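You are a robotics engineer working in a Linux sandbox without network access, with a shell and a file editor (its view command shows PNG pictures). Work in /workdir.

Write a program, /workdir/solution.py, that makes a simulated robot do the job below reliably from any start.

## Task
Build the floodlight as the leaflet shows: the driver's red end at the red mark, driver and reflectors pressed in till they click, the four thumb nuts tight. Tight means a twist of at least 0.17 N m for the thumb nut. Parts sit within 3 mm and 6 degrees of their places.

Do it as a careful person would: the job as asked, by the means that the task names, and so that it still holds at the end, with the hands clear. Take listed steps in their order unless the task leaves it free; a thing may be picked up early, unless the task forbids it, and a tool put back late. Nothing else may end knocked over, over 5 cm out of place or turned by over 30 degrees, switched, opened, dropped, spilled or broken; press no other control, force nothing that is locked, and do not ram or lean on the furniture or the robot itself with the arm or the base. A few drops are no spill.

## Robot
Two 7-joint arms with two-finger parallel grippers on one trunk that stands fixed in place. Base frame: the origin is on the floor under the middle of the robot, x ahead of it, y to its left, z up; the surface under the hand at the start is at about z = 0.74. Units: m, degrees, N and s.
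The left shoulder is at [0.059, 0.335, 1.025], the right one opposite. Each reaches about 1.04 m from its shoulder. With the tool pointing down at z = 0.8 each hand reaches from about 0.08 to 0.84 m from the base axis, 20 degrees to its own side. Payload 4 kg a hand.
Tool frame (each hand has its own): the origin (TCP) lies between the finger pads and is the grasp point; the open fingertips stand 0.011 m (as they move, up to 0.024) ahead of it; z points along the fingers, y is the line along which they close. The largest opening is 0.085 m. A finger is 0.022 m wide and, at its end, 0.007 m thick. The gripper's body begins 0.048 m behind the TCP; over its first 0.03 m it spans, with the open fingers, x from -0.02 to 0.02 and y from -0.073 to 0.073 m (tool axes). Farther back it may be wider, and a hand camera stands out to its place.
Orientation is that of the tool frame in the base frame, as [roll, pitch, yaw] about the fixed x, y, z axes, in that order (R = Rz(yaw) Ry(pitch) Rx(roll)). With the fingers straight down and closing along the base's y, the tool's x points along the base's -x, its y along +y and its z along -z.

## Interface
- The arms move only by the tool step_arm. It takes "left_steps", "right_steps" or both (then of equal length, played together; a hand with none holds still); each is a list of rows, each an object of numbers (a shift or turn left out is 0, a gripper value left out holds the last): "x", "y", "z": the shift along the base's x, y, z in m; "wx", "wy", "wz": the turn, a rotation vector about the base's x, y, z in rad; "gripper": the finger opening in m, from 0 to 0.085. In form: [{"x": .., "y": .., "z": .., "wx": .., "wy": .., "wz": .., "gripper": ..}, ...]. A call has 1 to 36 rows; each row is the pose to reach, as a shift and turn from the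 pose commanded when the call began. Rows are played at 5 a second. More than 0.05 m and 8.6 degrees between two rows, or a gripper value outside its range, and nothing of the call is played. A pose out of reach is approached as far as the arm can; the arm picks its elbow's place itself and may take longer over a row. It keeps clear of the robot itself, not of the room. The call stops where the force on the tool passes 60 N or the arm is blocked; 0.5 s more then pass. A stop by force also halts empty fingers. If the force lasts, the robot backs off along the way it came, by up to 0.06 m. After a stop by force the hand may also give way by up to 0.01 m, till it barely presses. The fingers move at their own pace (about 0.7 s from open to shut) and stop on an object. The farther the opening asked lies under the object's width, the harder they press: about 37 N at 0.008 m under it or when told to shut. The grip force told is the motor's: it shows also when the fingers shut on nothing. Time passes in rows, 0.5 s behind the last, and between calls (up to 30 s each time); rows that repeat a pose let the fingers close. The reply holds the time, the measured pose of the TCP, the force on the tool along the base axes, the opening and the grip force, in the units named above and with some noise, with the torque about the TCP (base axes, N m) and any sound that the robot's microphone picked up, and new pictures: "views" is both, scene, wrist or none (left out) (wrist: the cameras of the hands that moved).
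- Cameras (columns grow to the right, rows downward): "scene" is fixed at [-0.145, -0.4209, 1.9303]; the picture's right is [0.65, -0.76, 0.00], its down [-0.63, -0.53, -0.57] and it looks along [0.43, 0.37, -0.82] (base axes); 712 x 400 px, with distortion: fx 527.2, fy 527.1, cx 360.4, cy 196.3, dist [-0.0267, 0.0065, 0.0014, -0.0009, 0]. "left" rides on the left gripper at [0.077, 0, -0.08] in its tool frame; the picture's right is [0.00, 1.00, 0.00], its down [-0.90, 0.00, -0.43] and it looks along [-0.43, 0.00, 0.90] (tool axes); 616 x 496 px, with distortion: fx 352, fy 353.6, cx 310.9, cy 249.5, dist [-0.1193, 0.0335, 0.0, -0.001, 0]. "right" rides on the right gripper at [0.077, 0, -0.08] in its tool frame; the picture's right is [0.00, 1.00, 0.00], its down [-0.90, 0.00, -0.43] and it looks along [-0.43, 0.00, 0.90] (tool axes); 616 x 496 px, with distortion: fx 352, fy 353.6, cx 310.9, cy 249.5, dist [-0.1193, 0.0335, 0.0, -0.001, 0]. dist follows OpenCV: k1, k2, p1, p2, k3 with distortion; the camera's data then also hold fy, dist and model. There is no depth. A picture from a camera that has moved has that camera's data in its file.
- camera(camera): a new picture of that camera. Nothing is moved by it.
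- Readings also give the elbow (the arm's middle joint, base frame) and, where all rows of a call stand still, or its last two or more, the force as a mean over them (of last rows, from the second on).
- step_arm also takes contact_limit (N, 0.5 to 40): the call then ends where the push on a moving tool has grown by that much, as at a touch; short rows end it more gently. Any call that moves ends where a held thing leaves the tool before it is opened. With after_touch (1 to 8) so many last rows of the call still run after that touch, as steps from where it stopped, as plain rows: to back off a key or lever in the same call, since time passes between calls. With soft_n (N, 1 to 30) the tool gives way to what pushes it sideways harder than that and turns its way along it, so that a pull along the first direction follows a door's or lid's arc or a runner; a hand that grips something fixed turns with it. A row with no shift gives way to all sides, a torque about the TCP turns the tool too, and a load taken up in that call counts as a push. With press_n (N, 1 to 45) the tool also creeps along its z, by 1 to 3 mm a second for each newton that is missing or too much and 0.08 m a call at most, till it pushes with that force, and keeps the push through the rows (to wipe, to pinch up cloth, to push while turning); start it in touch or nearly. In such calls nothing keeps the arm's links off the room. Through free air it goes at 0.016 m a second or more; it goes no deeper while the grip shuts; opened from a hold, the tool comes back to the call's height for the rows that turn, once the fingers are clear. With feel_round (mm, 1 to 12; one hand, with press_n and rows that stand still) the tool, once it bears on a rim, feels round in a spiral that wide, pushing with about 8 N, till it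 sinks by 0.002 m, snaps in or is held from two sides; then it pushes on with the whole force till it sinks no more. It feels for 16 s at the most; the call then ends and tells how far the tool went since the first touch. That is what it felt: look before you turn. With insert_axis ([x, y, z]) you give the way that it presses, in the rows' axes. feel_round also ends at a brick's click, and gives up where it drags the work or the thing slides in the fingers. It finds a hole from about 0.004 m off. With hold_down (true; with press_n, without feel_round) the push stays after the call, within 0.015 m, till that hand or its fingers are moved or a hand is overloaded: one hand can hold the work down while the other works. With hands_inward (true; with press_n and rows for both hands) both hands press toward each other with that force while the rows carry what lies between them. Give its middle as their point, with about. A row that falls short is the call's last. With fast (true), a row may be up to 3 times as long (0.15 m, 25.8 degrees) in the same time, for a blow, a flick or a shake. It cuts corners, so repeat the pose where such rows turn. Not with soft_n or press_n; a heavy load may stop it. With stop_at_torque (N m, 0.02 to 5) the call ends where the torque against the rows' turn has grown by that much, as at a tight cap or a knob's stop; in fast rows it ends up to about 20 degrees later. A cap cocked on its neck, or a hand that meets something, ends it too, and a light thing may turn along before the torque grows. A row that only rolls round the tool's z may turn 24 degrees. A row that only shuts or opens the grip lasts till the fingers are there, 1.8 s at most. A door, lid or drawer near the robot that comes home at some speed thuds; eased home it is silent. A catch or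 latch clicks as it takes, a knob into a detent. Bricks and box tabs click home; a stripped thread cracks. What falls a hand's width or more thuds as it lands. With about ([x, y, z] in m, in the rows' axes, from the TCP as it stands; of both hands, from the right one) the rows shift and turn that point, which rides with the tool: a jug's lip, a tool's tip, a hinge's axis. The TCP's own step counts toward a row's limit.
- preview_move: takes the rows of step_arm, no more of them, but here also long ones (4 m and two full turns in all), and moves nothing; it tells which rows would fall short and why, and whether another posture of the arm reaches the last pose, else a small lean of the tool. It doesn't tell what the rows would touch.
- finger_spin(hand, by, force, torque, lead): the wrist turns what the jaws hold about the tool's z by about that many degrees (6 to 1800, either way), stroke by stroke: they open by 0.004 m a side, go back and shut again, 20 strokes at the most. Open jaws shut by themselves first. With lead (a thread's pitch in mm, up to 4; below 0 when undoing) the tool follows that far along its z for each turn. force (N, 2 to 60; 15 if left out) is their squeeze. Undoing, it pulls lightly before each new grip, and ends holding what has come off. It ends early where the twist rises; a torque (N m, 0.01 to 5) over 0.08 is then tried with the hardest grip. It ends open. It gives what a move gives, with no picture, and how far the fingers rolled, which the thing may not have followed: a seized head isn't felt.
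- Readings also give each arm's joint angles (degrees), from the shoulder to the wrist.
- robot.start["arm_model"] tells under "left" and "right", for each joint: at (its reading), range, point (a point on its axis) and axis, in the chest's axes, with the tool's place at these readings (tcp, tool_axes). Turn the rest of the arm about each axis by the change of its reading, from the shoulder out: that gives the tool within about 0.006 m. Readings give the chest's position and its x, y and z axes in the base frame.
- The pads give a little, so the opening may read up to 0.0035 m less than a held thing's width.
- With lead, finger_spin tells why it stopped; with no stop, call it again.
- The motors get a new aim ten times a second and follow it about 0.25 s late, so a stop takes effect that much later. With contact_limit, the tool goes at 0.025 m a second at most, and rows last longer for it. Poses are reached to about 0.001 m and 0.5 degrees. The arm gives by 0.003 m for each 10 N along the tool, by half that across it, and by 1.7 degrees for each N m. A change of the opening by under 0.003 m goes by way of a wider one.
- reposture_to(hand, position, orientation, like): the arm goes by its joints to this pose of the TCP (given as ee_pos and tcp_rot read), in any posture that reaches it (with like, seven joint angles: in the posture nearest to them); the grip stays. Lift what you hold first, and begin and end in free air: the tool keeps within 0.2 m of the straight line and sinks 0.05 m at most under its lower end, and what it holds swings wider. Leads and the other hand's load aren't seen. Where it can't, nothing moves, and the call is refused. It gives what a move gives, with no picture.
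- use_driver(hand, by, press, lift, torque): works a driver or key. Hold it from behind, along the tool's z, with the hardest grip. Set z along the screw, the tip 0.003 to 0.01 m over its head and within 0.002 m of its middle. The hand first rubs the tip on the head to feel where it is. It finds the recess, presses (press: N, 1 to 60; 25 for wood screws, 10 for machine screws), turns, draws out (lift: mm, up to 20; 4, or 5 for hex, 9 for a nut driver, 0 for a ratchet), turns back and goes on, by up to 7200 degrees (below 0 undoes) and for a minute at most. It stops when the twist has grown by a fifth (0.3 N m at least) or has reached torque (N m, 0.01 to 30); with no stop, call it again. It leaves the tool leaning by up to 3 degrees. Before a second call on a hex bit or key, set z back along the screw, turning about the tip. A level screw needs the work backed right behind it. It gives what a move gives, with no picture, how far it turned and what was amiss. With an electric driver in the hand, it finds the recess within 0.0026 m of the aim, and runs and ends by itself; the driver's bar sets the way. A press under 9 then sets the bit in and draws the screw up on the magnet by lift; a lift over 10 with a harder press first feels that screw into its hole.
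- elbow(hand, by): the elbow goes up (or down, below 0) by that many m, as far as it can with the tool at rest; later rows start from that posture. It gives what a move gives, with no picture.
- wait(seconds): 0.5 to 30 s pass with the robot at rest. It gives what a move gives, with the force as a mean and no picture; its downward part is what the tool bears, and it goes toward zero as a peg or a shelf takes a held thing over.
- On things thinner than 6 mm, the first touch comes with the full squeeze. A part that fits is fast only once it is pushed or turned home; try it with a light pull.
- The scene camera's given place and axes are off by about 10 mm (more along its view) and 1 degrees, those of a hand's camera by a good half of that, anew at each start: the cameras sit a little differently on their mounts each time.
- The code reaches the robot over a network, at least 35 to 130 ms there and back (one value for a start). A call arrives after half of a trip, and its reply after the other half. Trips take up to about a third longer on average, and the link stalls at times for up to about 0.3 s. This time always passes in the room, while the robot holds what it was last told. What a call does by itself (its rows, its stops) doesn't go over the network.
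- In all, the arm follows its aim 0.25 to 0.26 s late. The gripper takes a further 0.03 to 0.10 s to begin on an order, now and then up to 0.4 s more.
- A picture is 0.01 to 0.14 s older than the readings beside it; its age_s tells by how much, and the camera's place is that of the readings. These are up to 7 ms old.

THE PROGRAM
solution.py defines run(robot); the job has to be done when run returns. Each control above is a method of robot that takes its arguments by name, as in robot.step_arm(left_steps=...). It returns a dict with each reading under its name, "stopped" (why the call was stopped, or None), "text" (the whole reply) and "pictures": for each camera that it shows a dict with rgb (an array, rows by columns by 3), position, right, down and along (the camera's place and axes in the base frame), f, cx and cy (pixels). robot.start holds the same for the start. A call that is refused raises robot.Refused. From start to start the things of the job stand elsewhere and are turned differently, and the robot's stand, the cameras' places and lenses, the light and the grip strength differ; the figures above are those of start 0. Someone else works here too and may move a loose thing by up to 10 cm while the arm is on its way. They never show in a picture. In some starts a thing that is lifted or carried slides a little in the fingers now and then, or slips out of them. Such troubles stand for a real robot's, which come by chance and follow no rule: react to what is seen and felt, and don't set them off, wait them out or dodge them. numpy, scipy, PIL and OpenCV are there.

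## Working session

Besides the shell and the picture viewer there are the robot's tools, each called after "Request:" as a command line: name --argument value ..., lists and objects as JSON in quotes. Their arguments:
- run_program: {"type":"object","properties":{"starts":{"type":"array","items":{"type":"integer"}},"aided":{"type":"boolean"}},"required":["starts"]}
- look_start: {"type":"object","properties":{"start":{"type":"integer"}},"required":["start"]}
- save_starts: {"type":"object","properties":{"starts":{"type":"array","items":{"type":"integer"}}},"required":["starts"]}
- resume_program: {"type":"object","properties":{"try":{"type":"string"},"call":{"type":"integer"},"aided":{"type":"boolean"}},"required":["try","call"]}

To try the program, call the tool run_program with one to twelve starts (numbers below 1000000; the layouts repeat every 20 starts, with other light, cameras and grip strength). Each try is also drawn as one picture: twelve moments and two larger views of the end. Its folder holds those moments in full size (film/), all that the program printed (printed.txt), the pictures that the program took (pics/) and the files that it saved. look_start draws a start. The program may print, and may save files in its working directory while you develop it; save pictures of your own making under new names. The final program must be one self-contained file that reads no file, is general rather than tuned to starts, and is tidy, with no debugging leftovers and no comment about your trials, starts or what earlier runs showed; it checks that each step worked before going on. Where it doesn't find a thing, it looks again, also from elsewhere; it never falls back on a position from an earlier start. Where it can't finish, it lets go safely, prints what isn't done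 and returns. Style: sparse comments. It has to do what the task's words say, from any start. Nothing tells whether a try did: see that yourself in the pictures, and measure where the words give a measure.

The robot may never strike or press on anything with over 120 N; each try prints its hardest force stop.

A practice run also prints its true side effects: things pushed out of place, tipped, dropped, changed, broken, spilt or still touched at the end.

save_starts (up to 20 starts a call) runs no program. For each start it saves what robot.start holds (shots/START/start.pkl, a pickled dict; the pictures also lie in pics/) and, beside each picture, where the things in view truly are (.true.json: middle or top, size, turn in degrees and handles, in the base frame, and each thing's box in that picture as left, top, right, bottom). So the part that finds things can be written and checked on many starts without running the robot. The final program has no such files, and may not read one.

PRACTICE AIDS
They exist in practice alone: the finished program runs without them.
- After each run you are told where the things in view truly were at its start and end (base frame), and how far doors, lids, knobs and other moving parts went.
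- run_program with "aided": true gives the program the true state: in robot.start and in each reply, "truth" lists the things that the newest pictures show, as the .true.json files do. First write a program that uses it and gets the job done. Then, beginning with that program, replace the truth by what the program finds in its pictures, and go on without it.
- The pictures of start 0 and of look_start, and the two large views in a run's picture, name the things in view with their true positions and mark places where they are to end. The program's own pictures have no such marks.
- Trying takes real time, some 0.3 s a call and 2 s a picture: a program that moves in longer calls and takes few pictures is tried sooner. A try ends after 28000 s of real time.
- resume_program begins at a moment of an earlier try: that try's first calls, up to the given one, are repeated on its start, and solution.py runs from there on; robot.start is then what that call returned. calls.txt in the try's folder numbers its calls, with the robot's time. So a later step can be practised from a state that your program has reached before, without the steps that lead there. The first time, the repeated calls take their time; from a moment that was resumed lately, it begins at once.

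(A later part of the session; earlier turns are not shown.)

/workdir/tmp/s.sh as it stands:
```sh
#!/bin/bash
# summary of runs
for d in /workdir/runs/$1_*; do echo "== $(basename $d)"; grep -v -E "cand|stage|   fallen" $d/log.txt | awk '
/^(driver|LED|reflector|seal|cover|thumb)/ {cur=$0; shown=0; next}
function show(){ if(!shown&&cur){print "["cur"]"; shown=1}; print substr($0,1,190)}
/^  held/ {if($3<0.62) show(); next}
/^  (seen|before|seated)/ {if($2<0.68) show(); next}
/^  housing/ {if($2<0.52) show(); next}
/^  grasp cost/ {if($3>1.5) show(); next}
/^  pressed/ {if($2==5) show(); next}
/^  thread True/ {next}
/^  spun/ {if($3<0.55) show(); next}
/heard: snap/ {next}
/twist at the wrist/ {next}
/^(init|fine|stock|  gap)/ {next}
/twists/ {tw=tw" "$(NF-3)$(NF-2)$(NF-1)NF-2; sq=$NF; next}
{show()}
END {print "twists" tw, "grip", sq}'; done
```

```bash
cd /workdir; cat src/a_geometry.py src/b_shapes.py; tmp/s.sh 023
```

```text
"""Builds the floodlight: driver, LED modules, reflectors, seal, cover, thumb nuts.

Things are located by fitting their edges to the hand cameras' pictures.
Poses are 4x4 matrices; lengths are in m, except in the shape drawings (mm).
"""
import copy
import itertools
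import re

import cv2
import numpy as np
from scipy import fft, ndimage, optimize
from scipy.spatial.transform import Rotation

MM = 1e-3
TABLE = 0.74
OPEN = 0.085
DOWN = np.diag([-1.0, 1.0, -1.0, 1.0])
inv, norm = np.linalg.inv, np.linalg.norm


# ---------------------------------------------------------------- geometry

def pose(xyz=(0, 0, 0), rotvec=(0, 0, 0)):
    T = np.eye(4)
    T[:3, :3] = Rotation.from_rotvec(rotvec).as_matrix()
    T[:3, 3] = xyz
    return T


def at(x=0.0, y=0.0, z=0.0, yaw=0.0):
    return pose((x, y, z), (0, 0, np.radians(yaw)))


def apply(T, points):
    return np.asarray(points) @ T[:3, :3].T + T[:3, 3]


def rotvec(T):
    return Rotation.from_matrix(T[:3, :3]).as_rotvec()


def twist(T):
    return np.r_[T[:3, 3], rotvec(T)]


def yaw_of(T):
    return np.degrees(np.arctan2(-T[0, 1], T[1, 1]))


def tilt_of(T):
    return np.degrees(np.arccos(np.clip(T[2, 2], -1, 1)))


def level(T):
    return at(*T[:3, 3], yaw_of(T))


def wrap(angle, period=360.0):
    return (angle + period / 2) % period - period / 2


def apart(A, B):
    return norm(A[:2, 3] - B[:2, 3])


def unit(v):
    return v / np.maximum(norm(v, axis=-1, keepdims=True), 1e-12)


def blocked(eye, points, boxes, slack=1.5 * MM):
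    """Tells for each point whether one of the boxes lies between it and the eye."""
    if not len(boxes):
        return np.zeros(len(points), bool)
    way = unit(eye - points)[:, None] + 1e-9
    a, b = (boxes[:, 0] - points[:, None]) / way, (boxes[:, 1] - points[:, None]) / way
    enter, leave = np.minimum(a, b).max(2), np.maximum(a, b).min(2)
    return ((leave > np.maximum(enter, slack)) & (enter < norm(eye - points, axis=1)[:, None])).any(1)


# ---------------------------------------------------------------- shapes (mm)

# An edge's tone weighs R, G, B so that the sum rises toward the inside of its outline.
ANY, LIGHT, DARK = (0, 0, 0), (0.58, 0.58, 0.58), (-0.58, -0.58, -0.58)
RED, BLUE, YELLOW = (1, -0.6, -0.4), (-1, -0.3, 0.6), (0.6, 0.5, -1)


def edge(points, tangents, tone, bulge=0.0, ridge=False):
    rest = np.tile([*tone, bulge * MM, ridge, 0], (len(points), 1))
    return np.c_[points * MM, np.broadcast_to(tangents, points.shape), rest]


def line(a, b, tone=ANY, step=3.0, bulge=0.0):
    a, b = np.array(a, float), np.array(b, float)
    length = norm(b - a)
    s = np.linspace(1.5, length - 1.5, max(2, round(length / step)))
    return edge(a + np.outer(s, unit(b - a)), unit(b - a), tone, bulge)


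def outline(corners, z, tone=ANY, step=3.0):
    return np.vstack([line((*a, z), (*b, z), tone, step) for a, b in zip(corners, corners[1:] + corners[:1])])


def rect(x, y, z, w, h, tone=ANY, step=3.0):
    return outline([(x + i * w / 2, y + j * h / 2) for i, j in ((-1, -1), (1, -1), (1, 1), (-1, 1))], z, tone, step)


def ring(x, y, z, r, tone=ANY, count=24, ridge=False, arc=(0, 360)):
    a = np.radians(np.interp(np.arange(count) + 0.5, (0, count), arc))
    c, s = np.cos(a), np.sin(a)
    return edge(np.c_[x + r * c, y + r * s, z + 0 * a], np.c_[-s, c, 0 * a], tone, ridge=ridge)


def rod(a, b, r, tone=ANY, step=1.5):
    return np.vstack([line(a, b, tone, step, r), line(b, a, tone, step, r)])


def cage(w, d, h):
    posts = [line((i * w / 2, j * d / 2, 0), (i * w / 2, j * d / 2, h)) for i, j in CORNERS]
    return np.vstack([rect(0, 0, 0, w, d), rect(0, 0, h, w, d), *posts])


def slab(edges, thickness):
    """Marks a top outline as a plate's: where its side shows, the lower edge counts instead."""
    edges[:, 11] = thickness * MM
    return edges


def flipped(edges):
    edges[:, 3:6] *= -1
    return edges


def box(x, y, w, h, z0, z1):
    return [(x - w / 2, y - h / 2, z0), (x + w / 2, y + h / 2, z1)]


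class Shape:
    """Edges, sight-blocking boxes and colours of a part; the origin is the middle of its underside.

    turns: how many ways round it fits (0 if round). lies: its usual height over the table.
    bulk: further boxes that the hand has to keep off.
    """

    def __init__(self, name, size, edges, boxes=(), paint=(), turns=0, lies=0, bulk=()):
        self.name, self.size, self.turns, self.lies = name, np.array(size) * MM, turns, lies * MM
        self.paint = [(colour, rows[:, :3]) for colour, rows in paint]
        self.edges = np.vstack(edges)
        self.boxes, self.bulk = (np.array(b, float).reshape(-1, 2, 3) * MM for b in (boxes, bulk))
        self.radius = norm(self.size[:2]) / 2 if turns else self.size[0] / 2
        self.large, self.fallen, self.rests = self.radius > 0.06, self, [at()]

    def may_lie(self, tilts, ways=(0,), **looks):
        """Adds the poses that it may take after a fall, and how it looks when overturned."""
        if looks:
            self.fallen = Shape(self.name, self.size / MM, **looks)
        for tilt, way in itertools.product(tilts, ways):
            T = pose(rotvec=(0, np.radians(tilt), 0)) @ at(z=-self.size[2] / 2, yaw=way)
            self.rests.append(at(z=-apply(T, self.fallen.edges[:, :3])[:, 2].min()) @ T)


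def hull_points(shape):
    if not shape.turns:
        return shape.fallen.edges[shape.fallen.edges[:, 9] == 0, :3][::3]
    return np.array(list(itertools.product((-0.5, 0, 0.5), (-0.5, 0, 0.5), (0, 1)))) * shape.size


CORNERS = ((1, 1), (-1, -1), (-1, 1), (1, -1))
STUDS = [(86 * i, 61 * j) for i, j in CORNERS]
PADS = [(x, -22) for x in (-50, 0, 50)]
FLOOR, RIM, STUD_TOP, CRADLE_Y = 17.5, 45.5, 63.5, 36.0


def frame_boxes(height):
    return ([box(0, 61 * s, 190, 18, 0, height) for s in (-1, 1)]
            + [box(86 * s, 0, 18, 140, 0, height) for s in (-1, 1)])


def round_boxes(d, z0, z1):
    return [box(0, 0, d * a, d * b, z0, z1) for a, b in ((1, 0.4), (0.87, 0.68), (0.68, 0.87), (0.4, 1))]


HOUSING = Shape(
    'housing', (190, 140, RIM),
    [rect(0, 0, RIM, 189.5, 139.5, step=4),
     outline([(91.5, -52.5), (91.5, 52.5), (77.5, 52.5), (77.5, 66.5), (-77.5, 66.5), (-77.5, 52.5), (-91.5, 52.5),
              (-91.5, -52.5), (-77.5, -52.5), (-77.5, -66.5), (77.5, -66.5), (77.5, -52.5)], RIM, DARK, 4),
     rect(62.5, CRADLE_Y, FLOOR + 0.6, 15.2, 28.2, RED, 2),
     *[rect(x, y, FLOOR + 0.3, 38, 38, LIGHT) for x, y in PADS],
     *[rect(x, CRADLE_Y, FLOOR + 0.3, 8, 12) for x in (-30, -15, 15, 30)],
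     *[rod((x, y, RIM + 4), (x, y, STUD_TOP), 2.9) for x, y in STUDS]],
    [*[box(0, 68.25 * s, 190, 3.5, 0, RIM) for s in (-1, 1)],
     *[box(93.25 * s, 0, 3.5, 140, 0, RIM) for s in (-1, 1)],
     *[box(86.25 * i, 61.25 * j, 17.5, 17.5, 0, RIM) for i, j in CORNERS],
     *[box(50 * s, CRADLE_Y, 4, 32, FLOOR, FLOOR + 10) for s in (-1, 1)]],
    [('red', rect(63.5, CRADLE_Y, FLOOR, 7, 20)), ('grey', rect(0, 0, RIM, 180, 130, step=10))], 1, 0,
    [box(0, 0, 190, 140, 0, FLOOR), box(0, 84, 206, 28, 0, 40), *[box(99 * s, 28, 8, 84, 0, 40) for s in (-1, 1)],
     *[box(x, y, 6, 6, 0, STUD_TOP) for x, y in STUDS],
     *[box(x + 14.5 * s, y + 14.5 * s, 5, 5, 0, FLOOR + 9) for x, y in PADS for s in (-1, 1)]])
DRIVER = Shape(
    'driver', (96, 26, 24),
    [rect(-9, 0, 24, 66, 19.8, BLUE), rect(40, 0, 23.4, 16, 26, RED, 2), rect(-8, 0, 23.4, 80, 25.8)],
    [box(0, 0, 96, 26, 0, 24)], [('blue', rect(-9, 0, 24, 61, 16)), ('red', rect(40, 0, 24, 8, 16))], 1, 4)
MODULE = Shape(
    'LED module', (40, 40, 8),
    [slab(rect(0, 0, 8, 40, 40), 8), ring(0, 0, 11, 8.25, YELLOW, 32),
     *[ring(14.5 * s, 14.5 * s, 7.9, 2.7, DARK, 14) for s in (-1, 1)]],
    [box(0, 0, 40, 40, 0, 8)], [('yellow', ring(0, 0, 11, 5)), ('warm', ring(0, 0, 8, 15))], 2, 14)
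CUP = Shape(
    'reflector', (42, 42, 19),
    [ring(0, 0, 19, 20.4, LIGHT, 72, ridge=True), ring(0, 0, 3, 10.8, count=16)],
    round_boxes(38, 14, 18), [('grey', ring(0, 0, 17, 17))], 0, 3)
HELD_CUP = Shape(  # what the hand's own camera shows of it
    'reflector', (42, 42, 19),
    [ring(0, 0, z, r, count=count, arc=arc) for z, r, count, arc in (
        (19, 19, 22, (135, 225)), (19, 20.55, 22, (-60, 60)), (0, 13.05, 12, (145, 215)),
        (1.5, 10.85, 28, (-110, 110)), (15, 21, 8, (110, 145)), (15, 21, 8, (215, 250)))])
NUT = Shape(
    'thumb nut', (25, 25, 16),
    [ring(0, 0, 16, 5, YELLOW), ring(0, 0, 15.8, 3.4, DARK, 16), ring(0, 0, 15, 12.15, count=36)],
    round_boxes(23, 4, 14), [('brass', ring(0, 0, 16, 4.2)), ('dark', ring(0, 0, 16, 9.5))], 0, 3)
SEAL = Shape(
    'seal frame', (190, 140, 5),
    [slab(rect(0, 0, 5, 190, 140, step=4), 5), slab(flipped(rect(0, 0, 5, 154, 104, step=4)), 5),
     *[ring(x, y, 5, 3.75, count=14) for x, y in STUDS]],
    frame_boxes(5), [('dark', rect(0, 0, 5, 172, 122, step=8)), ('ground', rect(0, 0, 5, 130, 80, step=8))], 2, 18)
COVER = Shape(
    'cover', (190, 140, 6),
    [slab(rect(0, 0, 6, 189.6, 139.6, step=4), 6), flipped(rect(0, 0, 5.8, 154, 104, YELLOW, 4)),
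     *[ring(x, y, 6, 3.7, DARK, 14) for x, y in STUDS], slab(rect(0, 0, 40, 46, 14), 9)],
    frame_boxes(6), [('yellow', rect(0, 0, 6, 172, 122, step=8))], 2, 16,
    [box(0, 0, 180, 10, 0, 32), box(0, 0, 90, 130, 0, 28), box(0, 0, 46, 14, 0, 41)])
BOARD = Shape(
    'board', (330, 220, 10), [slab(rect(0, 0, 10, 330, 220, RED, 8), 10)],
    [box(0, 108 * s, 330, 4, 0, 10) for s in (-1, 1)] + [box(163 * s, 0, 4, 220, 0, 10) for s in (-1, 1)],
    [('wood', rect(0, 0, 6, 310, 200, step=16)), ('green', rect(0, 0, 0, 350, 240, step=16))], 2)

DRIVER.may_lie(
    (90, 180, 270), (90,), boxes=[box(0, 0, 96, 26, 0, 23.4)],
    edges=[cage(96, 26, 23.4), rect(-9, 0, 24, 66, 19.8, BLUE),
           *[line((32, 13 * i, 11.7 + 11.7 * j), (32, 13 * j, 11.7 - 11.7 * i)) for i, j in CORNERS]],
    paint=[(colour, np.vstack([line((a, y, z), (b, y, z)) for y, z in ((13, 12), (-13, 12), (5, 0), (-5, 0))]))
           for colour, a, b in (('red', 33, 47), ('grey', -45, 29))])
DRIVER.may_lie((20, 160), (0, 90, 180, 270))
MODULE.may_lie(
    (22, 162), (0, 45, 90, 135), boxes=[box(0, 0, 40, 40, 0, 8)],
    edges=[cage(40, 40, 8), ring(0, 0, 11, 8.25, YELLOW),
           *[ring(14.5 * s, 14.5 * s, z, 2.7, count=12) for s in (-1, 1) for z in (0, 8)]],
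    paint=[('tawny', np.vstack([ring(0, 0, 0, 5), rect(0, 0, 4, 40, 40, step=8)])),
           ('tawny', np.vstack([ring(0, 0, 0, 9.5), ring(0, 0, 8, 15)]))])
MODULE.may_lie((90, 180), (0, 90))
CUP.may_lie(
    (25, 62, 100, 155, 180), boxes=round_boxes(24, 0.3, 7) + round_boxes(31, 7, 13) + round_boxes(38, 13, 18.7),
    edges=[ring(0, 0, 19, 20.5, count=48), ring(0, 0, 15, 21), ring(0, 0, 0, 13.3, count=32), ring(0, 0, 0.3, 10.7)],
    paint=[('grey', np.vstack([ring(0, 0, 19, 16), ring(0, 0, 8, 17), ring(0, 0, 15, 21)]))])
NUT.may_lie(
    (25, 90, 155, 180), boxes=round_boxes(13.5, 0.2, 4.5) + round_boxes(22.5, 4.7, 15.7),
    edges=[ring(0, 0, 15.3, 12), ring(0, 0, 4.5, 12.1), ring(0, 0, 4.4, 7.5), ring(0, 0, 0, 7.5), ring(0, 0, 0, 3.4, count=12),
           ring(0, 0, 16, 5, count=12), rod((0, 0, 4.5), (0, 0, 15), 12.3, step=1), rod((0, 0, 0), (0, 0, 4.5), 7.5)],
    paint=[('tawny', np.vstack([ring(0, 0, 0, 5.5), ring(0, 0, 2.2, 7.5)])),
           ('dark', np.vstack([ring(0, 0, z, r) for z, r in ((4.6, 10), (8, 12), (12, 12), (16, 9))]))])


== 023_start36
[driver right 2.37 call 53]
  grasp cost 2.37 wind 303 room 0.003
  grasp cost 2.49 wind 303 room 0.003
[LED module left 0.12 call 91]
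  !! 109 stopped in row 9 (left hand): the held thing left the tool; the commanded pose is now the measured one ['stopped in row 9 (left hand): the held thing left the tool; the commanded po
Looking again: the left hand lost its part.
  doubtful [] oddments [[0.25, -0.13], [0.5, 0.5], [0.51, 0.55], [0.52, -0.49], [0.56, -0.82], [0.6, -0.83], [0.73, -0.72], [0.81, -0.05], [0.77, -0.62], [0.87, 0.38], [0.9, -0.83], [0.97, 0
[LED module left 1.89 call 213]
  grasp cost 1.89 wind 136 room 0.003
  grasp cost 2.06 wind 136 room 0.002
[reflector left 0.05 call 290]
  held 87 0.61 [-0.7 -0.2  0.1  0.4 -2.1  0. ] 
[reflector left 0.57 call 322]
  !! 338 stopped in row 21 (left hand): the held thing left the tool; the commanded pose is now the measured one ['stopped in row 21 (left hand): the held thing left the tool; the commanded 
Looking again: the left hand lost its part.
  doubtful [] oddments [[0.2, -0.64], [0.25, -0.12], [0.4, 0.48], [0.47, -0.75], [0.5, -0.79], [0.5, 0.5], [0.52, -0.49], [0.56, -0.82], [0.6, -0.83], [0.73, -0.72], [0.81, -0.05], [0.78, -0
[thumb nut left 0.47 call 622]
  before 0.11 [ 0.8 -0.2  0.5  1.2  7.5  0. ]
Looking again: the thumb nut is no longer between the fingers.
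  doubtful [] oddments [[0.2, -0.65], [0.24, 0.43], [0.25, -0.12], [0.28, 0.19], [0.47, -0.74], [0.49, -0.87], [0.51, -0.74], [0.52, -0.49], [0.54, 0.49], [0.56, -0.82], [0.6, -0.83], [0.73,
[thumb nut left 0.01 call 662]
  housing 0.46 169 [ 1.  -0.8  0.1 -0.1 -0.2  1.5]
[thumb nut right 1.45 call 733]
  grasp cost 1.65 wind 118 room 0.003
The floodlight is built.
twists 0.05,0.15,0.12]10 0.13,0.22,0.14]10 0.18,0.1,0.04]10 0.12,0.15,0.09]10 grip 24.7
== 023_start42
[driver left 0.22 call 51]
  pressed 5 [ -1.2   0.2  -0.1   4.1 -14.6   0.5] [-1.3 -0.2 -1. ] 1
[reflector right 0.18 call 195]
  before 0.0 [-0.  0.  0.  0. -0.  0.]
Looking again: the reflector is no longer between the fingers.
  doubtful [] oddments [[0.25, 0.29], [0.29, -0.08], [0.29, -0.05], [0.52, -0.89], [0.56, -0.89], [0.61, -0.77], [0.65, -0.77], [0.65, -0.86], [0.74, -0.88], [0.77, -0.67], [0.85, 0.45], [0.
[reflector right 0.31 call 235]
  held 79 0.37 [  15.7    0.3   -1.9    0.7 -244.5    0.4] 
Looking again: the reflector is not seen in the fingers.
  set down 0.18 [324.  92. 746.]
Looking again: the reflector did not reach the table.
  set down 0.18 [324.  92. 746.]
Looking again: the reflector did not reach the table.
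  set down 0.18 [324.  92. 746.]
Looking again: the reflector did not reach the table.
  set down 0.18 [324.  92. 746.]
Looking again: the reflector did not reach the table.
  set down 0.18 [324.  92. 746.]
Looking again: the reflector did not reach the table.
  set down 0.18 [324.  92. 746.]
Looking again: the reflector did not reach the table.
Stopped: the reflector could not be fitted.
Not done: reflector, reflector, reflector, seal frame, cover, thumb nut, thumb nut, thumb nut, thumb nut.
twists grip 
== 023_start43
[cover left 0.19 call 342]
  housing 0.5 265 [ 0.  -0.1 -0.  -0.  -0.   0.6]
[thumb nut right 0.04 call 535]
The floodlight is built.
twists 0.24,0.3,0.41]6 0.32,0.3,0.58]6 0.38,0.35,0.24]5 0.23,0.27,0.41]4 grip 42.7
== 023_start44
[driver right 0.43 call 52]
  pressed 5 [-0.2 -0.  -0.1 -3.2  0.8 -3.7] [ 0.5 -0.4 -0.7] 1
[reflector left 0.23 call 292]
Looking again: the reflector has turned in the fingers.
  set down 0.94 [372. 108. 746.]
  doubtful [] oddments [[0.32, 0.49], [0.4, 0.6], [0.5, 0.54], [0.56, -0.89], [0.61, -0.53], [0.61, -0.89], [0.66, -0.77], [0.65, -0.86], [0.7, -0.81], [0.77, -0.6], [0.79, -0.87], [0.81, -0
[reflector left 0.24 call 358]
  !! 391 stopped in row 3 (left hand): the force on the tool changed by as much as was asked; the commanded pose now lies on the row's line, as far along as the tool got ['heard: pop', "stop
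  !! 394 stopped in row 6 (left hand): it sank and bears again, or is held from two sides; the commanded pose is now the measured one ['the left tool went since the first touch: [-0.0016, 0.
  pressed 5 [ -0.2  -3.9  12.3  23.6 -29.3   0.2] [0.6 0.8 0.7] 0
  held 111 0.52 [   5.2    0.5   -2.1    1.2 -139.2    1.6] 
Looking again: the reflector has turned in the fingers.
  set down 1.42 [371.9 108.  746.1]
  doubtful [] oddments [[0.33, -0.08], [0.34, 0.31], [0.56, -0.88], [0.62, -0.53], [0.6, -0.89], [0.64, -0.42], [0.65, -0.82], [0.65, -0.77], [0.7, -0.43], [0.69, -0.81], [0.78, -0.86], [0.7
[reflector left 0.22 call 456]
Looking again: the reflector has turned in the fingers.
  set down 1.22 [372. 108. 746.]
  doubtful [] oddments [[0.3, 0.75], [0.34, 0.31], [0.34, -0.09], [0.36, 0.31], [0.38, 0.32], [0.4, 0.32], [0.43, 0.33], [0.45, 0.33], [0.47, 0.33], [0.49, 0.54], [0.49, 0.34], [0.56, -0.88]
[reflector left 0.22 call 518]
Looking again: the reflector has turned in the fingers.
  set down 1.39 [372. 108. 746.]
  doubtful [] oddments [[0.3, -0.01], [0.3, 0.16], [0.33, -0.08], [0.5, 0.54], [0.56, -0.89], [0.61, -0.53], [0.61, -0.89], [0.61, -0.4], [0.65, -0.78], [0.65, -0.87], [0.7, -0.78], [0.7, -0
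[reflector left 0.24 call 577]
Looking again: the reflector has turned in the fingers.
  set down 1.27 [372.1 108.  746.1]
  doubtful [] oddments [[0.33, -0.08], [0.34, 0.31], [0.56, -0.89], [0.62, -0.53], [0.6, -0.89], [0.64, -0.42], [0.65, -0.82], [0.65, -0.77], [0.7, -0.43], [0.68, 0.44], [0.69, -0.81], [0.78
[reflector left 0.23 call 638]
Looking again: the reflector has turned in the fingers.
  set down 1.47 [372. 108. 746.]
  doubtful [] oddments [[0.3, -0.67], [0.3, 0.74], [0.33, 0.31], [0.34, -0.09], [0.36, 0.31], [0.38, 0.32], [0.4, 0.32], [0.43, 0.33], [0.45, 0.33], [0.47, 0.33], [0.49, 0.54], [0.49, 0.34],
[reflector left 0.23 call 698]
Looking again: the reflector has turned in the fingers.
  set down 1.34 [371.9 108.  746.1]
  doubtful [] oddments [[0.5, 0.54], [0.56, -0.89], [0.61, -0.53], [0.61, -0.89], [0.65, -0.77], [0.65, -0.87], [0.7, -0.77], [0.7, -0.87], [0.76, -0.6], [0.79, -0.87], [0.8, 0.51], [0.82, -
[reflector left 0.22 call 762]
Looking again: the reflector has turned in the fingers.
Stopped: the reflector could not be fitted.
Not done: reflector, seal frame, cover, thumb nut, thumb nut, thumb nut, thumb nut.
twists grip 
== 023_start45
[driver left 1.77 call 53]
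  grasp cost 1.77 wind 135 room 0.013
  grasp cost 1.87 wind 135 room 0.01
[LED module left 0.12 call 123]
  !! 151 stopped in row 6 (left hand): it sank and bears again, or is held from two sides; the commanded pose is now the measured one ['the left tool went since the first touch: [0.0002, 0.0
  pressed 5 [-0.2  0.6 -0.3 -1.8  2.4  0.2] [0.1 0.2 0.7] 0
[thumb nut left 0.36 call 470]
  grasp cost 1.52 wind 119 room 0.004
[thumb nut left 1.83 call 531]
  grasp cost 1.83 wind 119 room 0.003
  housing 0.49 195 [-0.1 -0.  -0.1  0.1 -0.2  5.2]
The floodlight is built.
twists 0.24,0.19,0.11]10 0.3,0.35,0.26]7 0.14,0.18,0.0]10 0.15,0.08,0.18]10 grip 26.4
== 023_start46
[LED module left 0.21 call 128]
  !! 159 stopped in row 6 (left hand): it sank and bears again, or is held from two sides; the commanded pose is now the measured one ['the left tool went since the first touch: [0.0006, 0.0
  pressed 5 [-0.2  0.4 -0.4 -5.3 -7.5 -1.4] [0.3 0.3 0.9] 0
[LED module right 2.34 call 165]
  grasp cost 2.34 wind 107 room 0.002
  grasp cost 2.33 wind 107 room 0.002
[reflector left 0.18 call 201]
  held 67 0.61 [ 0.6 -0.   0.   0.4  0.6 -0. ] 
[seal frame left 0.27 call 316]
  !! 350 stopped in row 6 (left hand): it sank and bears again, or is held from two sides; the commanded pose is now the measured one ['the left tool went since the first touch: [-0.0005, 0.
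  pressed 5 [  1.5   0.1  -1.9  -8.8 -54.6  -0.9] [0.7 1.1 0.7] 0
  !! 368 stopped in row 6 (left hand): it sank and bears again, or is held from two sides; the commanded pose is now the measured one ['the left tool went since the first touch: [0.0003, 0.0
  pressed 5 [  0.3  -1.6   8.6 -10.6  34.8   8. ] [0.1 1.  0.8] 0
Looking again: the seal frame has turned in the fingers.
  set down 3 [428.7 414.6 758.1]
[seal frame left 0.27 call 407]
  !! 423 stopped in row 13 (left hand): the held thing left the tool; the commanded pose is now the measured one ['stopped in row 13 (left hand): the held thing left the tool; the commanded 
Looking again: the left hand lost its part.
[seal frame left 0.27 call 453]
  !! 489 stopped in row 6 (left hand): it sank and bears again, or is held from two sides; the commanded pose is now the measured one ['the left tool went since the first touch: [-0.0001, 0.
  pressed 5 [ -0.4   0.1  -1.3  15.8 -39.7 -10.9] [0.1 1.1 0.9] 0
  pressed 5 [ -0.8   0.9   0.4 -10.3   8.6  -0.6] [-0.7 -1.2  5.3] 0
[cover left 0.28 call 518]
  !! 534 stopped in row 7 (left hand): the held thing left the tool; the commanded pose is now the measured one ['stopped in row 7 (left hand): the held thing left the tool; the commanded po
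Looking again: the left hand lost its part.
[thumb nut left 2.29 call 790]
  grasp cost 2.29 wind 61 room 0.002
  grasp cost 2.25 wind 61 room 0.002
The floodlight is built.
twists 0.22,0.19,0.17]10 0.06,0.14,0.13]10 0.19,0.12,0.08]10 0.33,0.35,0.25]7 grip 22.7
== 023_start49
[reflector left 0.21 call 195]
  !! 213 stopped in row 19 (left hand): the held thing left the tool; the commanded pose is now the measured one ['stopped in row 19 (left hand): the held thing left the tool; the commanded 
Looking again: the left hand lost its part.
  doubtful [] oddments [[0.36, -0.21], [0.57, -0.82], [0.6, -0.57], [0.61, -0.82], [0.64, -0.62], [0.74, 0.45], [0.76, 0.46], [0.97, -0.27], [0.98, 0.64]]
[reflector left 4.49 call 243]
  grasp cost 4.49 wind 196 room 0.0
  grasp cost 2.72 wind 196 room 0.001
[seal frame left 0.32 call 350]
  !! 369 stopped in row 9 (left hand): the held thing left the tool; the commanded pose is now the measured one ['stopped in row 9 (left hand): the held thing left the tool; the commanded po
Looking again: the left hand lost its part.
[seal frame left 0.32 call 399]
  !! 425 stopped in row 6 (left hand): it sank and bears again, or is held from two sides; the commanded pose is now the measured one ['the left tool went since the first touch: [0.0021, 0.0
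  pressed 5 [ 0.  -0.4  9.   3.4 98.9  1.9] [1.  1.7 0. ] 0
  !! 447 stopped in row 6 (left hand): it sank and bears again, or is held from two sides; the commanded pose is now the measured one ['the left tool went since the first touch: [0.0026, 0.0
  pressed 5 [-0.5  1.1  1.5 -0.3 24.7 -3.1] [-0.9 -1.7 -0.4] 0
[cover left 1.42 call 453]
  housing 0.5 243 [ 0.1 -0.1 -0.1 -0.1  0.   0.4]
  housing 0.49 205 [ 0.1 -0.1  0.  -0.1 -0.  -1.7]
[thumb nut left 3.2 call 654]
  grasp cost 3.2 wind 65 room 0.001
  grasp cost 2.1 wind 58 room 0.002
The floodlight is built.
twists 0.27,0.36,0.35]4 0.18,0.3,0.31]10 0.27,0.34,0.39]5 0.38,0.22,0.44]6 grip 33.5
== 023_start50
[LED module left 0.07 call 126]
  !! 141 stopped in row 7 (left hand): the held thing left the tool; the commanded pose is now the measured one ['stopped in row 7 (left hand): the held thing left the tool; the commanded po
Looking again: the left hand lost its part.
  doubtful [] oddments [[0.2, -0.48], [0.22, 0.44], [0.25, -0.1], [0.47, 0.54], [0.47, 0.41], [0.47, -0.75], [0.5, -0.79], [0.52, 0.54], [0.54, -0.5], [0.56, -0.82], [0.6, -0.82], [0.73, -0.
[LED module right 0.11 call 210]
  !! 226 stopped in row 12 (right hand): the held thing left the tool; the commanded pose is now the measured one ['stopped in row 12 (right hand): the held thing left the tool; the commande
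Looking again: the right hand lost its part.
  doubtful [] oddments [[0.2, -0.67], [0.2, -0.64], [0.2, -0.59], [0.25, -0.1], [0.38, 0.53], [0.47, 0.54], [0.48, 0.41], [0.52, 0.54], [0.54, -0.5], [0.52, 0.41], [0.56, -0.82], [0.6, -0.82
[thumb nut left 1.15 call 615]
The floodlight is built.
twists 0.16,0.37,0.4]6 0.35,0.2,0.43]7 [0.31,0.24,0.46]3 [0.31,0.27,0.32]3 grip 35.0
== 023_start51
[LED module right 1.66 call 170]
  grasp cost 1.66 wind 110 room 0.003
  grasp cost 1.68 wind 110 room 0.003
  !! 204 stopped in row 6 (right hand): it sank and bears again, or is held from two sides; the commanded pose is now the measured one ['the right tool went since the first touch: [-0.0023, 
  pressed 5 [ 0.7 -0.9 -0.2 -1.2 -2.9 -3.5] [-0.5 -0.7  0.7] 0
[reflector left 0.01 call 210]
  pressed 5 [-2.7  0.6  3.7  1.6  6.  -2.3] [-0.1  0.1  1.1] 1
[reflector left 0.08 call 290]
  held 82 0.61 [ 0.1  0.3  0.   1.1 -0.1  0. ] 
[thumb nut left 0.03 call 401]
  housing 0.47 190 [-0.2  0.  -0.   0.1 -0.2  3.3]
[thumb nut right 0.11 call 579]
Looking again: the hand met something over the thumb nut.
  doubtful [] oddments [[0.2, 0.27], [0.2, 0.43], [0.2, 0.51], [0.24, 0.42], [0.54, -0.5], [0.56, -0.82], [0.6, -0.82], [0.74, -0.73], [0.76, -0.61], [0.88, -0.84], [0.97, 0.62], [0.98, -0.6
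[thumb nut right 0.13 call 616]
  housing 0.43 155 [ 0.1 -0.3  0.1 -0.2 -0.1 -1.6]
The floodlight is built.
twists 0.35,0.27,0.4]5 0.19,0.35,0.39]4 0.26,0.31,0.37]6 0.18,0.37,0.37]5 grip 43.5
== 023_start54
[cover left 0.26 call 339]
  housing 0.51 256 [ 0.2 -0.2  0.  -0.  -0.1  0. ]
  housing 0.51 242 [-0.1  0.2 -0.1 -0.   0.1 -0.6]
[thumb nut left 2.17 call 486]
  grasp cost 2.17 wind 103 room 0.002
[thumb nut left 3.72 call 542]
  grasp cost 3.72 wind 58 room 0.001
  grasp cost 1.9 wind 58 room 0.003
The floodlight is built.
twists 0.13,0.02,0.18]10 0.33,0.3,0.31]4 0.12,0.07,0.07]10 0.3,0.31,0.29]4 grip 23.4
```

```bash
cd /workdir; cat src/d_search.py; cat tmp/f1.py | head -60; cat tmp/dev.py
```

```text
# ---------------------------------------------------------------- finding things

def direction_field(plan, valid):
    """Edge directions as complex numbers of doubled angle and a length of at most 1."""
    slope = (cv2.Sobel(plan, cv2.CV_32F, 0, 1) + 1j * cv2.Sobel(plan, cv2.CV_32F, 1, 0)) / 8
    return (slope ** 2).sum(2) / ((abs(slope) ** 2).sum(2) + 40) * ndimage.binary_erosion(valid, iterations=2)


def scan(shots, shape, near, radius, lift):
    """Slides the shape's outline and colours over each shot; gives the hits as (score, shot, pose)."""
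    cell = float(np.clip(shape.radius / 25, 1.4 * MM, 3 * MM))
    half = np.full(2, radius + shape.radius + 0.01) if near is not None else np.array([0.27, 0.35])
    size = tuple(fft.next_fast_len(int(2 * h / cell)) for h in half)
    base = lift + (TABLE + shape.lies if near is None else near[2, 3])
    flat = shape.edges[shape.edges[:, 5] == 0]
    high = flat[:, 2] > flat[:, 2].min() + 0.01
    layers = [(None, rows[:, :3], -(rows[:, 3] + 1j * rows[:, 4]) ** 2 / len(flat))
              for rows in (flat[high], flat[~high]) if len(rows) > len(flat) / 4]
    layers += [(colour, points, np.full(len(points), 0.4 / len(points) / len(shape.paint))) for colour, points in shape.paint]
    corners, spectra = [], []
    for shot in shots:
        eye, ahead = shot.pose[:3, 3], shot.pose[:3, :3] @ (0, -0.17, 1)
        middle = (eye + ahead * (base - eye[2]) / ahead[2]) if near is None else near[:3, 3]
        corners.append(middle[:2] - np.array(size) * cell / 2)
        plans = [shot.plan(corners[-1], cell, size, base + points[:, 2].mean()) for _, points, _ in layers]
        spectra.append([fft.fft2((coloured(plan, colour) & valid if colour else direction_field(plan, valid)).astype(np.complex64))
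                        for (plan, valid), (colour, _, _) in zip(plans, layers)])
    best, best_yaw = np.zeros((2, len(shots), *size), np.float32)
    for yaw in np.arange(0, 360 / shape.turns, np.degrees(2.6 * cell / shape.radius)) if shape.turns else [0]:
        kernels = []
        for colour, points, values in layers:
            kernel = np.zeros(size, np.complex64)
            cells = np.round(apply(at(yaw=yaw), points)[:, :2] / cell).astype(int)
            np.add.at(kernel, tuple(cells.T), values * (1 if colour else np.exp(2j * np.radians(yaw))))
            kernels.append(fft.fft2(kernel).conj())
        for k, spectrum in enumerate(spectra):
            score = fft.ifft2(sum(s * kernel for s, kernel in zip(spectrum, kernels))).real
            best_yaw[k][score > best[k]] = yaw
            best[k] = np.maximum(best[k], score)
    hits = []
    for shot, corner, score, yaws in zip(shots, corners, best, best_yaw):
        peaks = (score == ndimage.maximum_filter(score, int(shape.radius / cell))) & (score > 0.4)
        for i, j in np.argwhere(peaks):
            where = at(*(corner + cell * np.array([i, j])), base, float(yaws[i, j]))
            if near is None or apart(where, near) < radius:
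                hits.append((float(score[i, j]), shot, where))
    return hits


def best_fit(shots, thing, guesses, freedom, reaches, others=()):
    """Fits the thing from each guess and keeps the pose that matches most edge points."""
    results = []
    for guess in guesses:
        thing.pose = guess
        results.append((*adjust(shots, [thing], freedom, reaches, others)[0], thing.pose))
    share, points, thing.pose = max(results, key=lambda r: r[0] * r[1])
    return share, points


def leanings(where, degrees, count=6):
    return [where] + [where @ pose(rotvec=np.radians(degrees) * np.array([np.cos(a), np.sin(a), 0]))
                      for a in np.arange(count) * 2 * np.pi / count]


def polish(shots, thing, others):
    """Shakes a fit loose from neighbouring edges and shadows till it gains no more."""
    nudges = [at(*shift) for shift in np.vstack([np.zeros(3), np.eye(3), -np.eye(3)]) * 3 * MM]
    for side, rise in itertools.product(np.vstack([np.eye(3)[:2], -np.eye(3)[:2]]), (-6 * MM, 6 * MM)):
        hinge = at(*side * thing.shape.size / 2)
        nudges.append(hinge @ pose(rotvec=np.cross(side, (0, 0, rise)) / abs(side @ thing.shape.size)) @ inv(hinge))
    before, share = -1, 0
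    while share > before + 0.02:
        before = share
        share, points = best_fit(shots, thing, [thing.pose @ T for T in nudges], (4, 4, 4, 8, 8, 4), (2, 1.5, 1, 1, 0.7), others)
    return share, points


def triangulate(shots, thing, eye, others):
    """Finds how far along its line of sight the thing lies; it may rest on something."""
    first, freedom = thing.pose, (3, 3, 6, 1, 1, 3)
    if best_fit(shots, thing, [first], freedom, (2, 2, 1), others)[0] < 0.55 and len(shots) > 1:
        ray = eye - first[:3, 3]
        heights = np.arange(TABLE - 0.008, TABLE + 0.07, 0.005) - first[2, 3]
        best_fit(shots, thing, [first] + [at(*ray * h / ray[2]) @ first for h in heights], freedom, (2, 1), others)


def find(shots, shape, count, others=(), near=None, radius=0.02, credible=lambda thing: True):
    """Up to count things of this shape that are not among the others already."""
    found, tried = [], []
    # A large outline matches only at about its true height.
    lifts = np.arange(-16, 41 if near is None and shape.lies else 17, 8) * MM if shape.large else [0]
    hits = [hit for lift in lifts for hit in scan(shots, shape, near, radius, lift)]
    for score, shot, where in sorted(hits, key=lambda hit: -hit[0]):
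        taken = found + [o for o in others if o.shape is shape]
        if any(apart(where, t.pose) < 0.7 * shape.size[1] for t in taken) or sum(apart(where, T) < 0.01 for T in tried) > 2:
            continue
        tried.append(where)
        thing = Thing(shape, where)
        share, points = best_fit([shot], thing, [where], (8, 8, 8, 1, 1, 6), (3, 3, 2, 2, 1, 1), others)
        if shape in (COVER, SEAL) and share < 0.8:
            share, points = best_fit([shot], thing, leanings(thing.pose, 8), (8, 8, 8, 4, 4, 6), (4, 3, 3, 2, 2, 1, 1), others)
        painted = paint_match(shot, thing, others) > 0.4 or min(share, score) > 0.78
        if share > 0.5 and points > min(0.25 * len(shape.edges), 150) and painted:
            triangulate([s for s in shots if s.arm is shot.arm], thing, shot.pose[:3, 3], others)
            if credible(thing):
                found.append(thing)
        LOG('   cand', shape.name, round(score, 2), shot.n, thing.pose[:3, 3] * 1000, round(share, 2), points, round(paint_match(shot, thing, others), 2), thing in found)
        if len(found) == count or len(tried) > 6 * count + 6:
            break
    return found


def find_boards(shots, others):
    boards = []
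    for score, _, where in sorted(scan(shots, BOARD, None, 0, 0), key=lambda hit: -hit[0]):
        if score > 0.75 and all(apart(where, b.pose) > 0.2 for b in boards):
            board = Thing(BOARD, where)
            if best_fit(shots, board, [where], (8, 8, 0.1, 0.03, 0.03, 3), (6, 4, 3, 2, 2), others)[0] > 0.5 or score > 0.9:
                boards.append(board)
    return boards


def scan_fallen(shot, shape, spots):
    """Tries each of the shape's resting poses at some close-set spots; gives the likeliest poses."""
    middle = spots.mean(0)
    slide = np.float32(shot.project(spots) - shot.project(middle))
    soft = cv2.GaussianBlur(shot.rgb, (0, 0), 0.2 / norm(shot.pose[:3, 3] - middle))
    field = direction_field(soft, np.ones(soft.shape[:2]))
    field = np.float32(np.dstack([field.imag, field.real]))
    masks = {colour: np.float32(coloured(soft, colour)) for colour, _ in shape.paint + shape.fallen.paint}
    hits = {}
    for (k, rest), yaw in itertools.product(enumerate(shape.rests), np.arange(0, 360, np.degrees(0.004 / shape.radius))):
        thing = Thing(shape, at(*middle, yaw) @ rest)
        _, uv, normal, _ = visible_edges(shot, thing, ())
        marks = [(colour, shot.project(apply(thing.pose, points[in_sight(shot, thing, points, ())][::2])))
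                 for colour, points in thing.looks.paint]
        if len(uv) > 20 and all(len(points) for _, points in marks):
            doubled = np.float32(np.c_[2 * normal.prod(1), normal[:, 1] ** 2 - normal[:, 0] ** 2])
            score = np.einsum('knc,kc->n', sample(field, np.float32(uv)[:, None] + slide), doubled) / len(uv)
            score += np.min([sample(masks[colour], np.float32(points)[:, None] + slide).mean(0) for colour, points in marks], 0) / 2
            if k not in hits or score.max() > hits[k][0]:
                hits[k] = score.max(), at(*spots[score.argmax()], yaw) @ rest
    return [where for _, where in sorted(hits.values(), key=lambda hit: -hit[0])[:4]]


def best_views(shots, thing, others):
    top = apply(inv(thing.pose), [thing.pose[:3, 3] + (0, 0, 0.045)])
    views = [s for s in shots if len(in_sight(s, thing, top, others)) and s.inside(s.project(thing.pose[:3, 3]))]
    return sorted(views, key=lambda s: norm((s.pose[:3, 3] - thing.pose[:3, 3]) * (2, 2, 1)))[:5]


def likeness(shots, thing, guesses, others):
    """Fits the thing freely and rates how well its edges and colours match; a clear match gives about 1."""
    share, points = best_fit(shots, thing, guesses, (4, 4, 4, 8, 8, 6), (2.5, 2, 1.5, 1, 1, 0.7), others)
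    if thing.foot < TABLE - 0.006 or any(o.shape is thing.shape and norm(o.middle - thing.middle) < 0.015
                                         for o in others if o is not thing):
        return 0
    views = max(len(shots), 2)
    shown = min(1, points / (0.2 * views * len(thing.looks.edges)))
    return share * shown + sum(paint_match(shot, thing, others) for shot in shots) / (3 * views)


def find_fallen(shots, shape, centre, others):
    """Yields (likeness, thing) for the likeliest resting poses near the centre."""
    steps = np.arange(-0.03, 0.03, 2 * MM)
    spots = centre + list(itertools.product(steps, steps, [0]))
    spots = spots[np.all([distance_to(o, spots + (0, 0, 0.014)) > 0.007 for o in others], 0)]
    views = best_views(shots, Thing(shape, at(*centre)), others) if len(spots) else []
    for shot in views:
        if coloured(sample(shot.rgb, shot.project(2 * spots - centre)), shape.fallen.paint[0][0]).any():
            for where in scan_fallen(shot, shape, spots):
                thing, ray = Thing(shape, where), shot.pose[:3, 3] - where[:3, 3]
                guesses = [at(*ray * height * MM / ray[2]) @ where for height in (-4, 2, 9, 16)]
                yield likeness(views, thing, guesses, others), thing


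def fit_in_fingers(shot, shape, in_hand):
    """Fits a part at the fingertips, given about where it is in the tool frame; gives (share, pose).

    A larger slip is believed only where it matches clearly better than a smaller one.
    """
    thing, guess = Thing(HELD_CUP if shape is CUP else shape, None), shot.tool @ in_hand
    slips = [shot.tool @ pose((x, 0, z), (0, a, 0)) @ in_hand
             for x in (0, -0.005, 0.005) for z in (0, -0.005, 0.005) for a in (0, -0.2, 0.2)]
    best = -1, guess
    for guesses, freedom, reaches in (
            ([guess], (1, 0.5, 0.5, 0.3, 0.5, 0.5) if shape.turns else (1, 0.5, 0.1, 0.2, 0.2, 0.1), (1, 1, 0.7, 0.5)),
            ([guess], (3, 1, 3, 0.5, 4, 1.5) if shape.turns else (2, 1, 0.1, 0.2, 0.2, 0.1), (2, 1.5, 1, 0.7, 0.5)),
            (slips, (4, 1, 4, 0.5, 8, 2), (3, 2, 1.5, 1, 0.7, 0.5))):
        share, _ = best_fit([shot], thing, guesses, freedom, reaches)
        LOG('     stage', round(share, 2), twist(inv(guess) @ thing.pose) * 1000)
        if share > best[0] + 0.06:
            best = share, thing.pose
        moved = norm(best[1][:3, 3] - guess[:3, 3])
        if (best[0] > 0.8 and moved < 2 * MM) or (best[0] > 0.6 and moved < 1.2 * MM and not shape.turns):
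            break
    return best


def calibrate(arm, shots, anchors):
    """Finds how the hand camera really sits, from shots of the same things from all sides; tells whether it could."""
    sightings = []
    for k, anchor in enumerate(anchors):
        marks = anchor.shape.edges[::len(anchor.shape.edges) // 6, :3]
        near = at(*anchor.pose[:2, 3], TABLE + anchor.shape.lies)
        for shot in shots:
            for seen in find([shot], anchor.shape, 1, near=near, radius=0.035):
                turn = yaw_of(anchor.pose) - yaw_of(seen.pose)
                same_way = at(yaw=turn - wrap(turn, 360 / anchor.shape.turns))
                sightings.append((k, marks, shot, shot.project(apply(seen.pose @ same_way, marks))))
    if len({id(s[2]) for s in sightings}) < 4:
        return False
    scale = np.tile(np.repeat([6 * MM, 0.012], 3), len(anchors) + 1)

    def corrections(x):
        return [pose(s[:3], s[3:]) for s in (x * scale).reshape(-1, 6)]

    def misses(x):
        *shifts, error = corrections(x)
        return np.concatenate([x] + [(s.pixels(apply(inv(s.given @ error) @ anchors[k].pose @ shifts[k], marks)) - uv).ravel()
                                     for k, marks, s, uv in sightings])

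    *shifts, arm.mount_error = corrections(optimize.least_squares(misses, 0 * scale, loss='soft_l1').x)
    for anchor, shift in zip(anchors, shifts):
        anchor.pose = anchor.pose @ shift
    LOG('init', arm.side, len(sightings), twist(arm.mount_error) * 1000)
    matches = adjust(shots, anchors, (5, 5, 5, 0.3, 0.3, 3), (2, 1, 1), anchors, [arm])
    LOG('fine', arm.side, len(sightings), twist(arm.mount_error) * 1000, [round(m[0], 2) for m in matches])
    return max(matches)[0] > 0.65


import sys; sys.path.insert(0,'/workdir/tmp')
import dev
from dev import *
import re,ast
dev.LOG=lambda *a:None
def fallen():
    out=[]
    for f in sorted(glob.glob('/workdir/runs/018_*/log.txt')):
        for l in open(f):
            m=re.match(r'FALLEN (.*?) (\[.*?\]) (\S+) (\S+) (\[.*?\]) (\d+)',l)
            if m: out.append(dict(d=f.split('/')[3],name=m.group(1),c=np.array(ast.literal_eval(m.group(2))),yaw=float(m.group(3)),tilt=float(m.group(4)),z=ast.literal_eval(m.group(5)),n=int(m.group(6))))
    return out
if __name__=='__main__':
    ims=[]
    for t in fallen():
        if t['tilt']>float(sys.argv[1]) and t['tilt']<=float(sys.argv[2]):
            for s in load_run(t['d'],range(t['n'],t['n']+3))[0]:
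                im=cv2.resize(cv2.getRectSubPix(bgr(s),(110,110),tuple(s.project(t['c']))),None,fx=2.2,fy=2.2,interpolation=cv2.INTER_CUBIC)
                cv2.putText(im,f"{t['d'][-2:]} {s.n} {t['tilt']:.0f}",(2,14),0,.5,(0,0,255),1); ims.append(im)
    sheet(ims,6)
import glob,pickle,types,sys
for _f in sorted(glob.glob('/workdir/src/[a-y]_*.py')): exec(compile(open(_f).read(),_f,'exec'))
class FakeArm:
    def __init__(s,side='left',err=None):
        s.side=side; s.gap=.085; s.mount=np.eye(4); s.mount[:3]=np.c_[[0,1,0],[-.9026,0,-.4305],[-.4305,0,.9026],[.077,0,-.08]]
        s.mount_error=np.eye(4) if err is None else pose(err[:3]*1e-3,err[3:6]*1e-3); s.held=None; s.balance=1
def shot(f,arm):
    d=pickle.load(open(f,'rb')); arm.gap=d['read'][arm.side+'_finger_gap']; return Shot(d,arm)
def files(r): return sorted(glob.glob(f'/workdir/runs/{r:03d}_*/v*pkl'))
def bgr(s): return s.rgb.clip(0,255).astype(np.uint8)[:,:,::-1].copy()
def sheet(ims,cols,name='/workdir/tmp/a.png'):
    ims=list(ims)
    while len(ims)%cols: ims.append(ims[0]*0)
    cv2.imwrite(name,np.vstack([np.hstack(ims[k:k+cols]) for k in range(0,len(ims),cols)]))
np.set_printoptions(suppress=True,linewidth=170,precision=2)
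def overlay(s,things,others=(),zoom=1,crop=None):
    im=cv2.resize(bgr(s),None,fx=zoom,fy=zoom,interpolation=cv2.INTER_CUBIC); allp=[]
    for t in things:
        l,uv,n,e=visible_edges(s,t,others)
        if len(uv)<1: continue
        m,st=find_edges(s,uv,n,e,2.0); allp.append(uv)
        for p,a,b in zip(uv,m,st): cv2.circle(im,tuple((((p+.5)*zoom-.5)*16).round().astype(int)),int(10+4*zoom),(0,255,0) if b>2.5 and abs(a)<1 else (255,0,255),-1,cv2.LINE_AA,4)
    if crop:
        c=(np.vstack(allp).mean(0) if allp else np.array([308,248]))*zoom
        im=cv2.getRectSubPix(im,crop,tuple(c.round()))
    return im
def load_run(d,sel=None):
    arms={}; S=[]
    for side in ('left','right'):
        F=sorted(glob.glob(f'/workdir/runs/{d}/v*{side}.pkl'))
        if F: arms[side]=FakeArm(side); arms[side].balance=colour_balance(cv2.imdecode(pickle.load(open(F[0],'rb'))['rgb'],1))
    for i,f in enumerate(sorted(glob.glob(f'/workdir/runs/{d}/v*pkl'))):
        if sel is not None and i+1 not in sel: continue
        e=pickle.load(open(f,'rb')); e['rgb']=cv2.imdecode(e['rgb'],1); a=arms.setdefault(e['side'],FakeArm(e['side'])); a.mount=e['mount']; a.mount_error=e['err']; a.gap=e['read'][a.side+'_finger_gap']
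        s=Shot(e,a); s.truth=e['truth']; s.n=i+1; S.append(s)
    return S,arms
NAMES={'floodlight housing':HOUSING,'led module':MODULE,'seal frame':SEAL,'glazed cover':COVER,'led driver':DRIVER,'reflector cup':CUP,'thumb nut':NUT}
def true_things(start):
    T={}
    import json
    for c in ('scene','left','right'):
        for t in json.load(open(f'/workdir/shots/{start%20}/pics/000_{c}.true.json'))['things']:
            if t['name'] in NAMES:
                th=Thing(NAMES[t['name']],at(*t['centre'],t['yaw'])@at(0,-.014*(t['name']=='floodlight housing'),-t['size'][2]/2)); th.tilt=t['tilt']; T[tuple(t['centre'])]=th
    return list(T.values())
```

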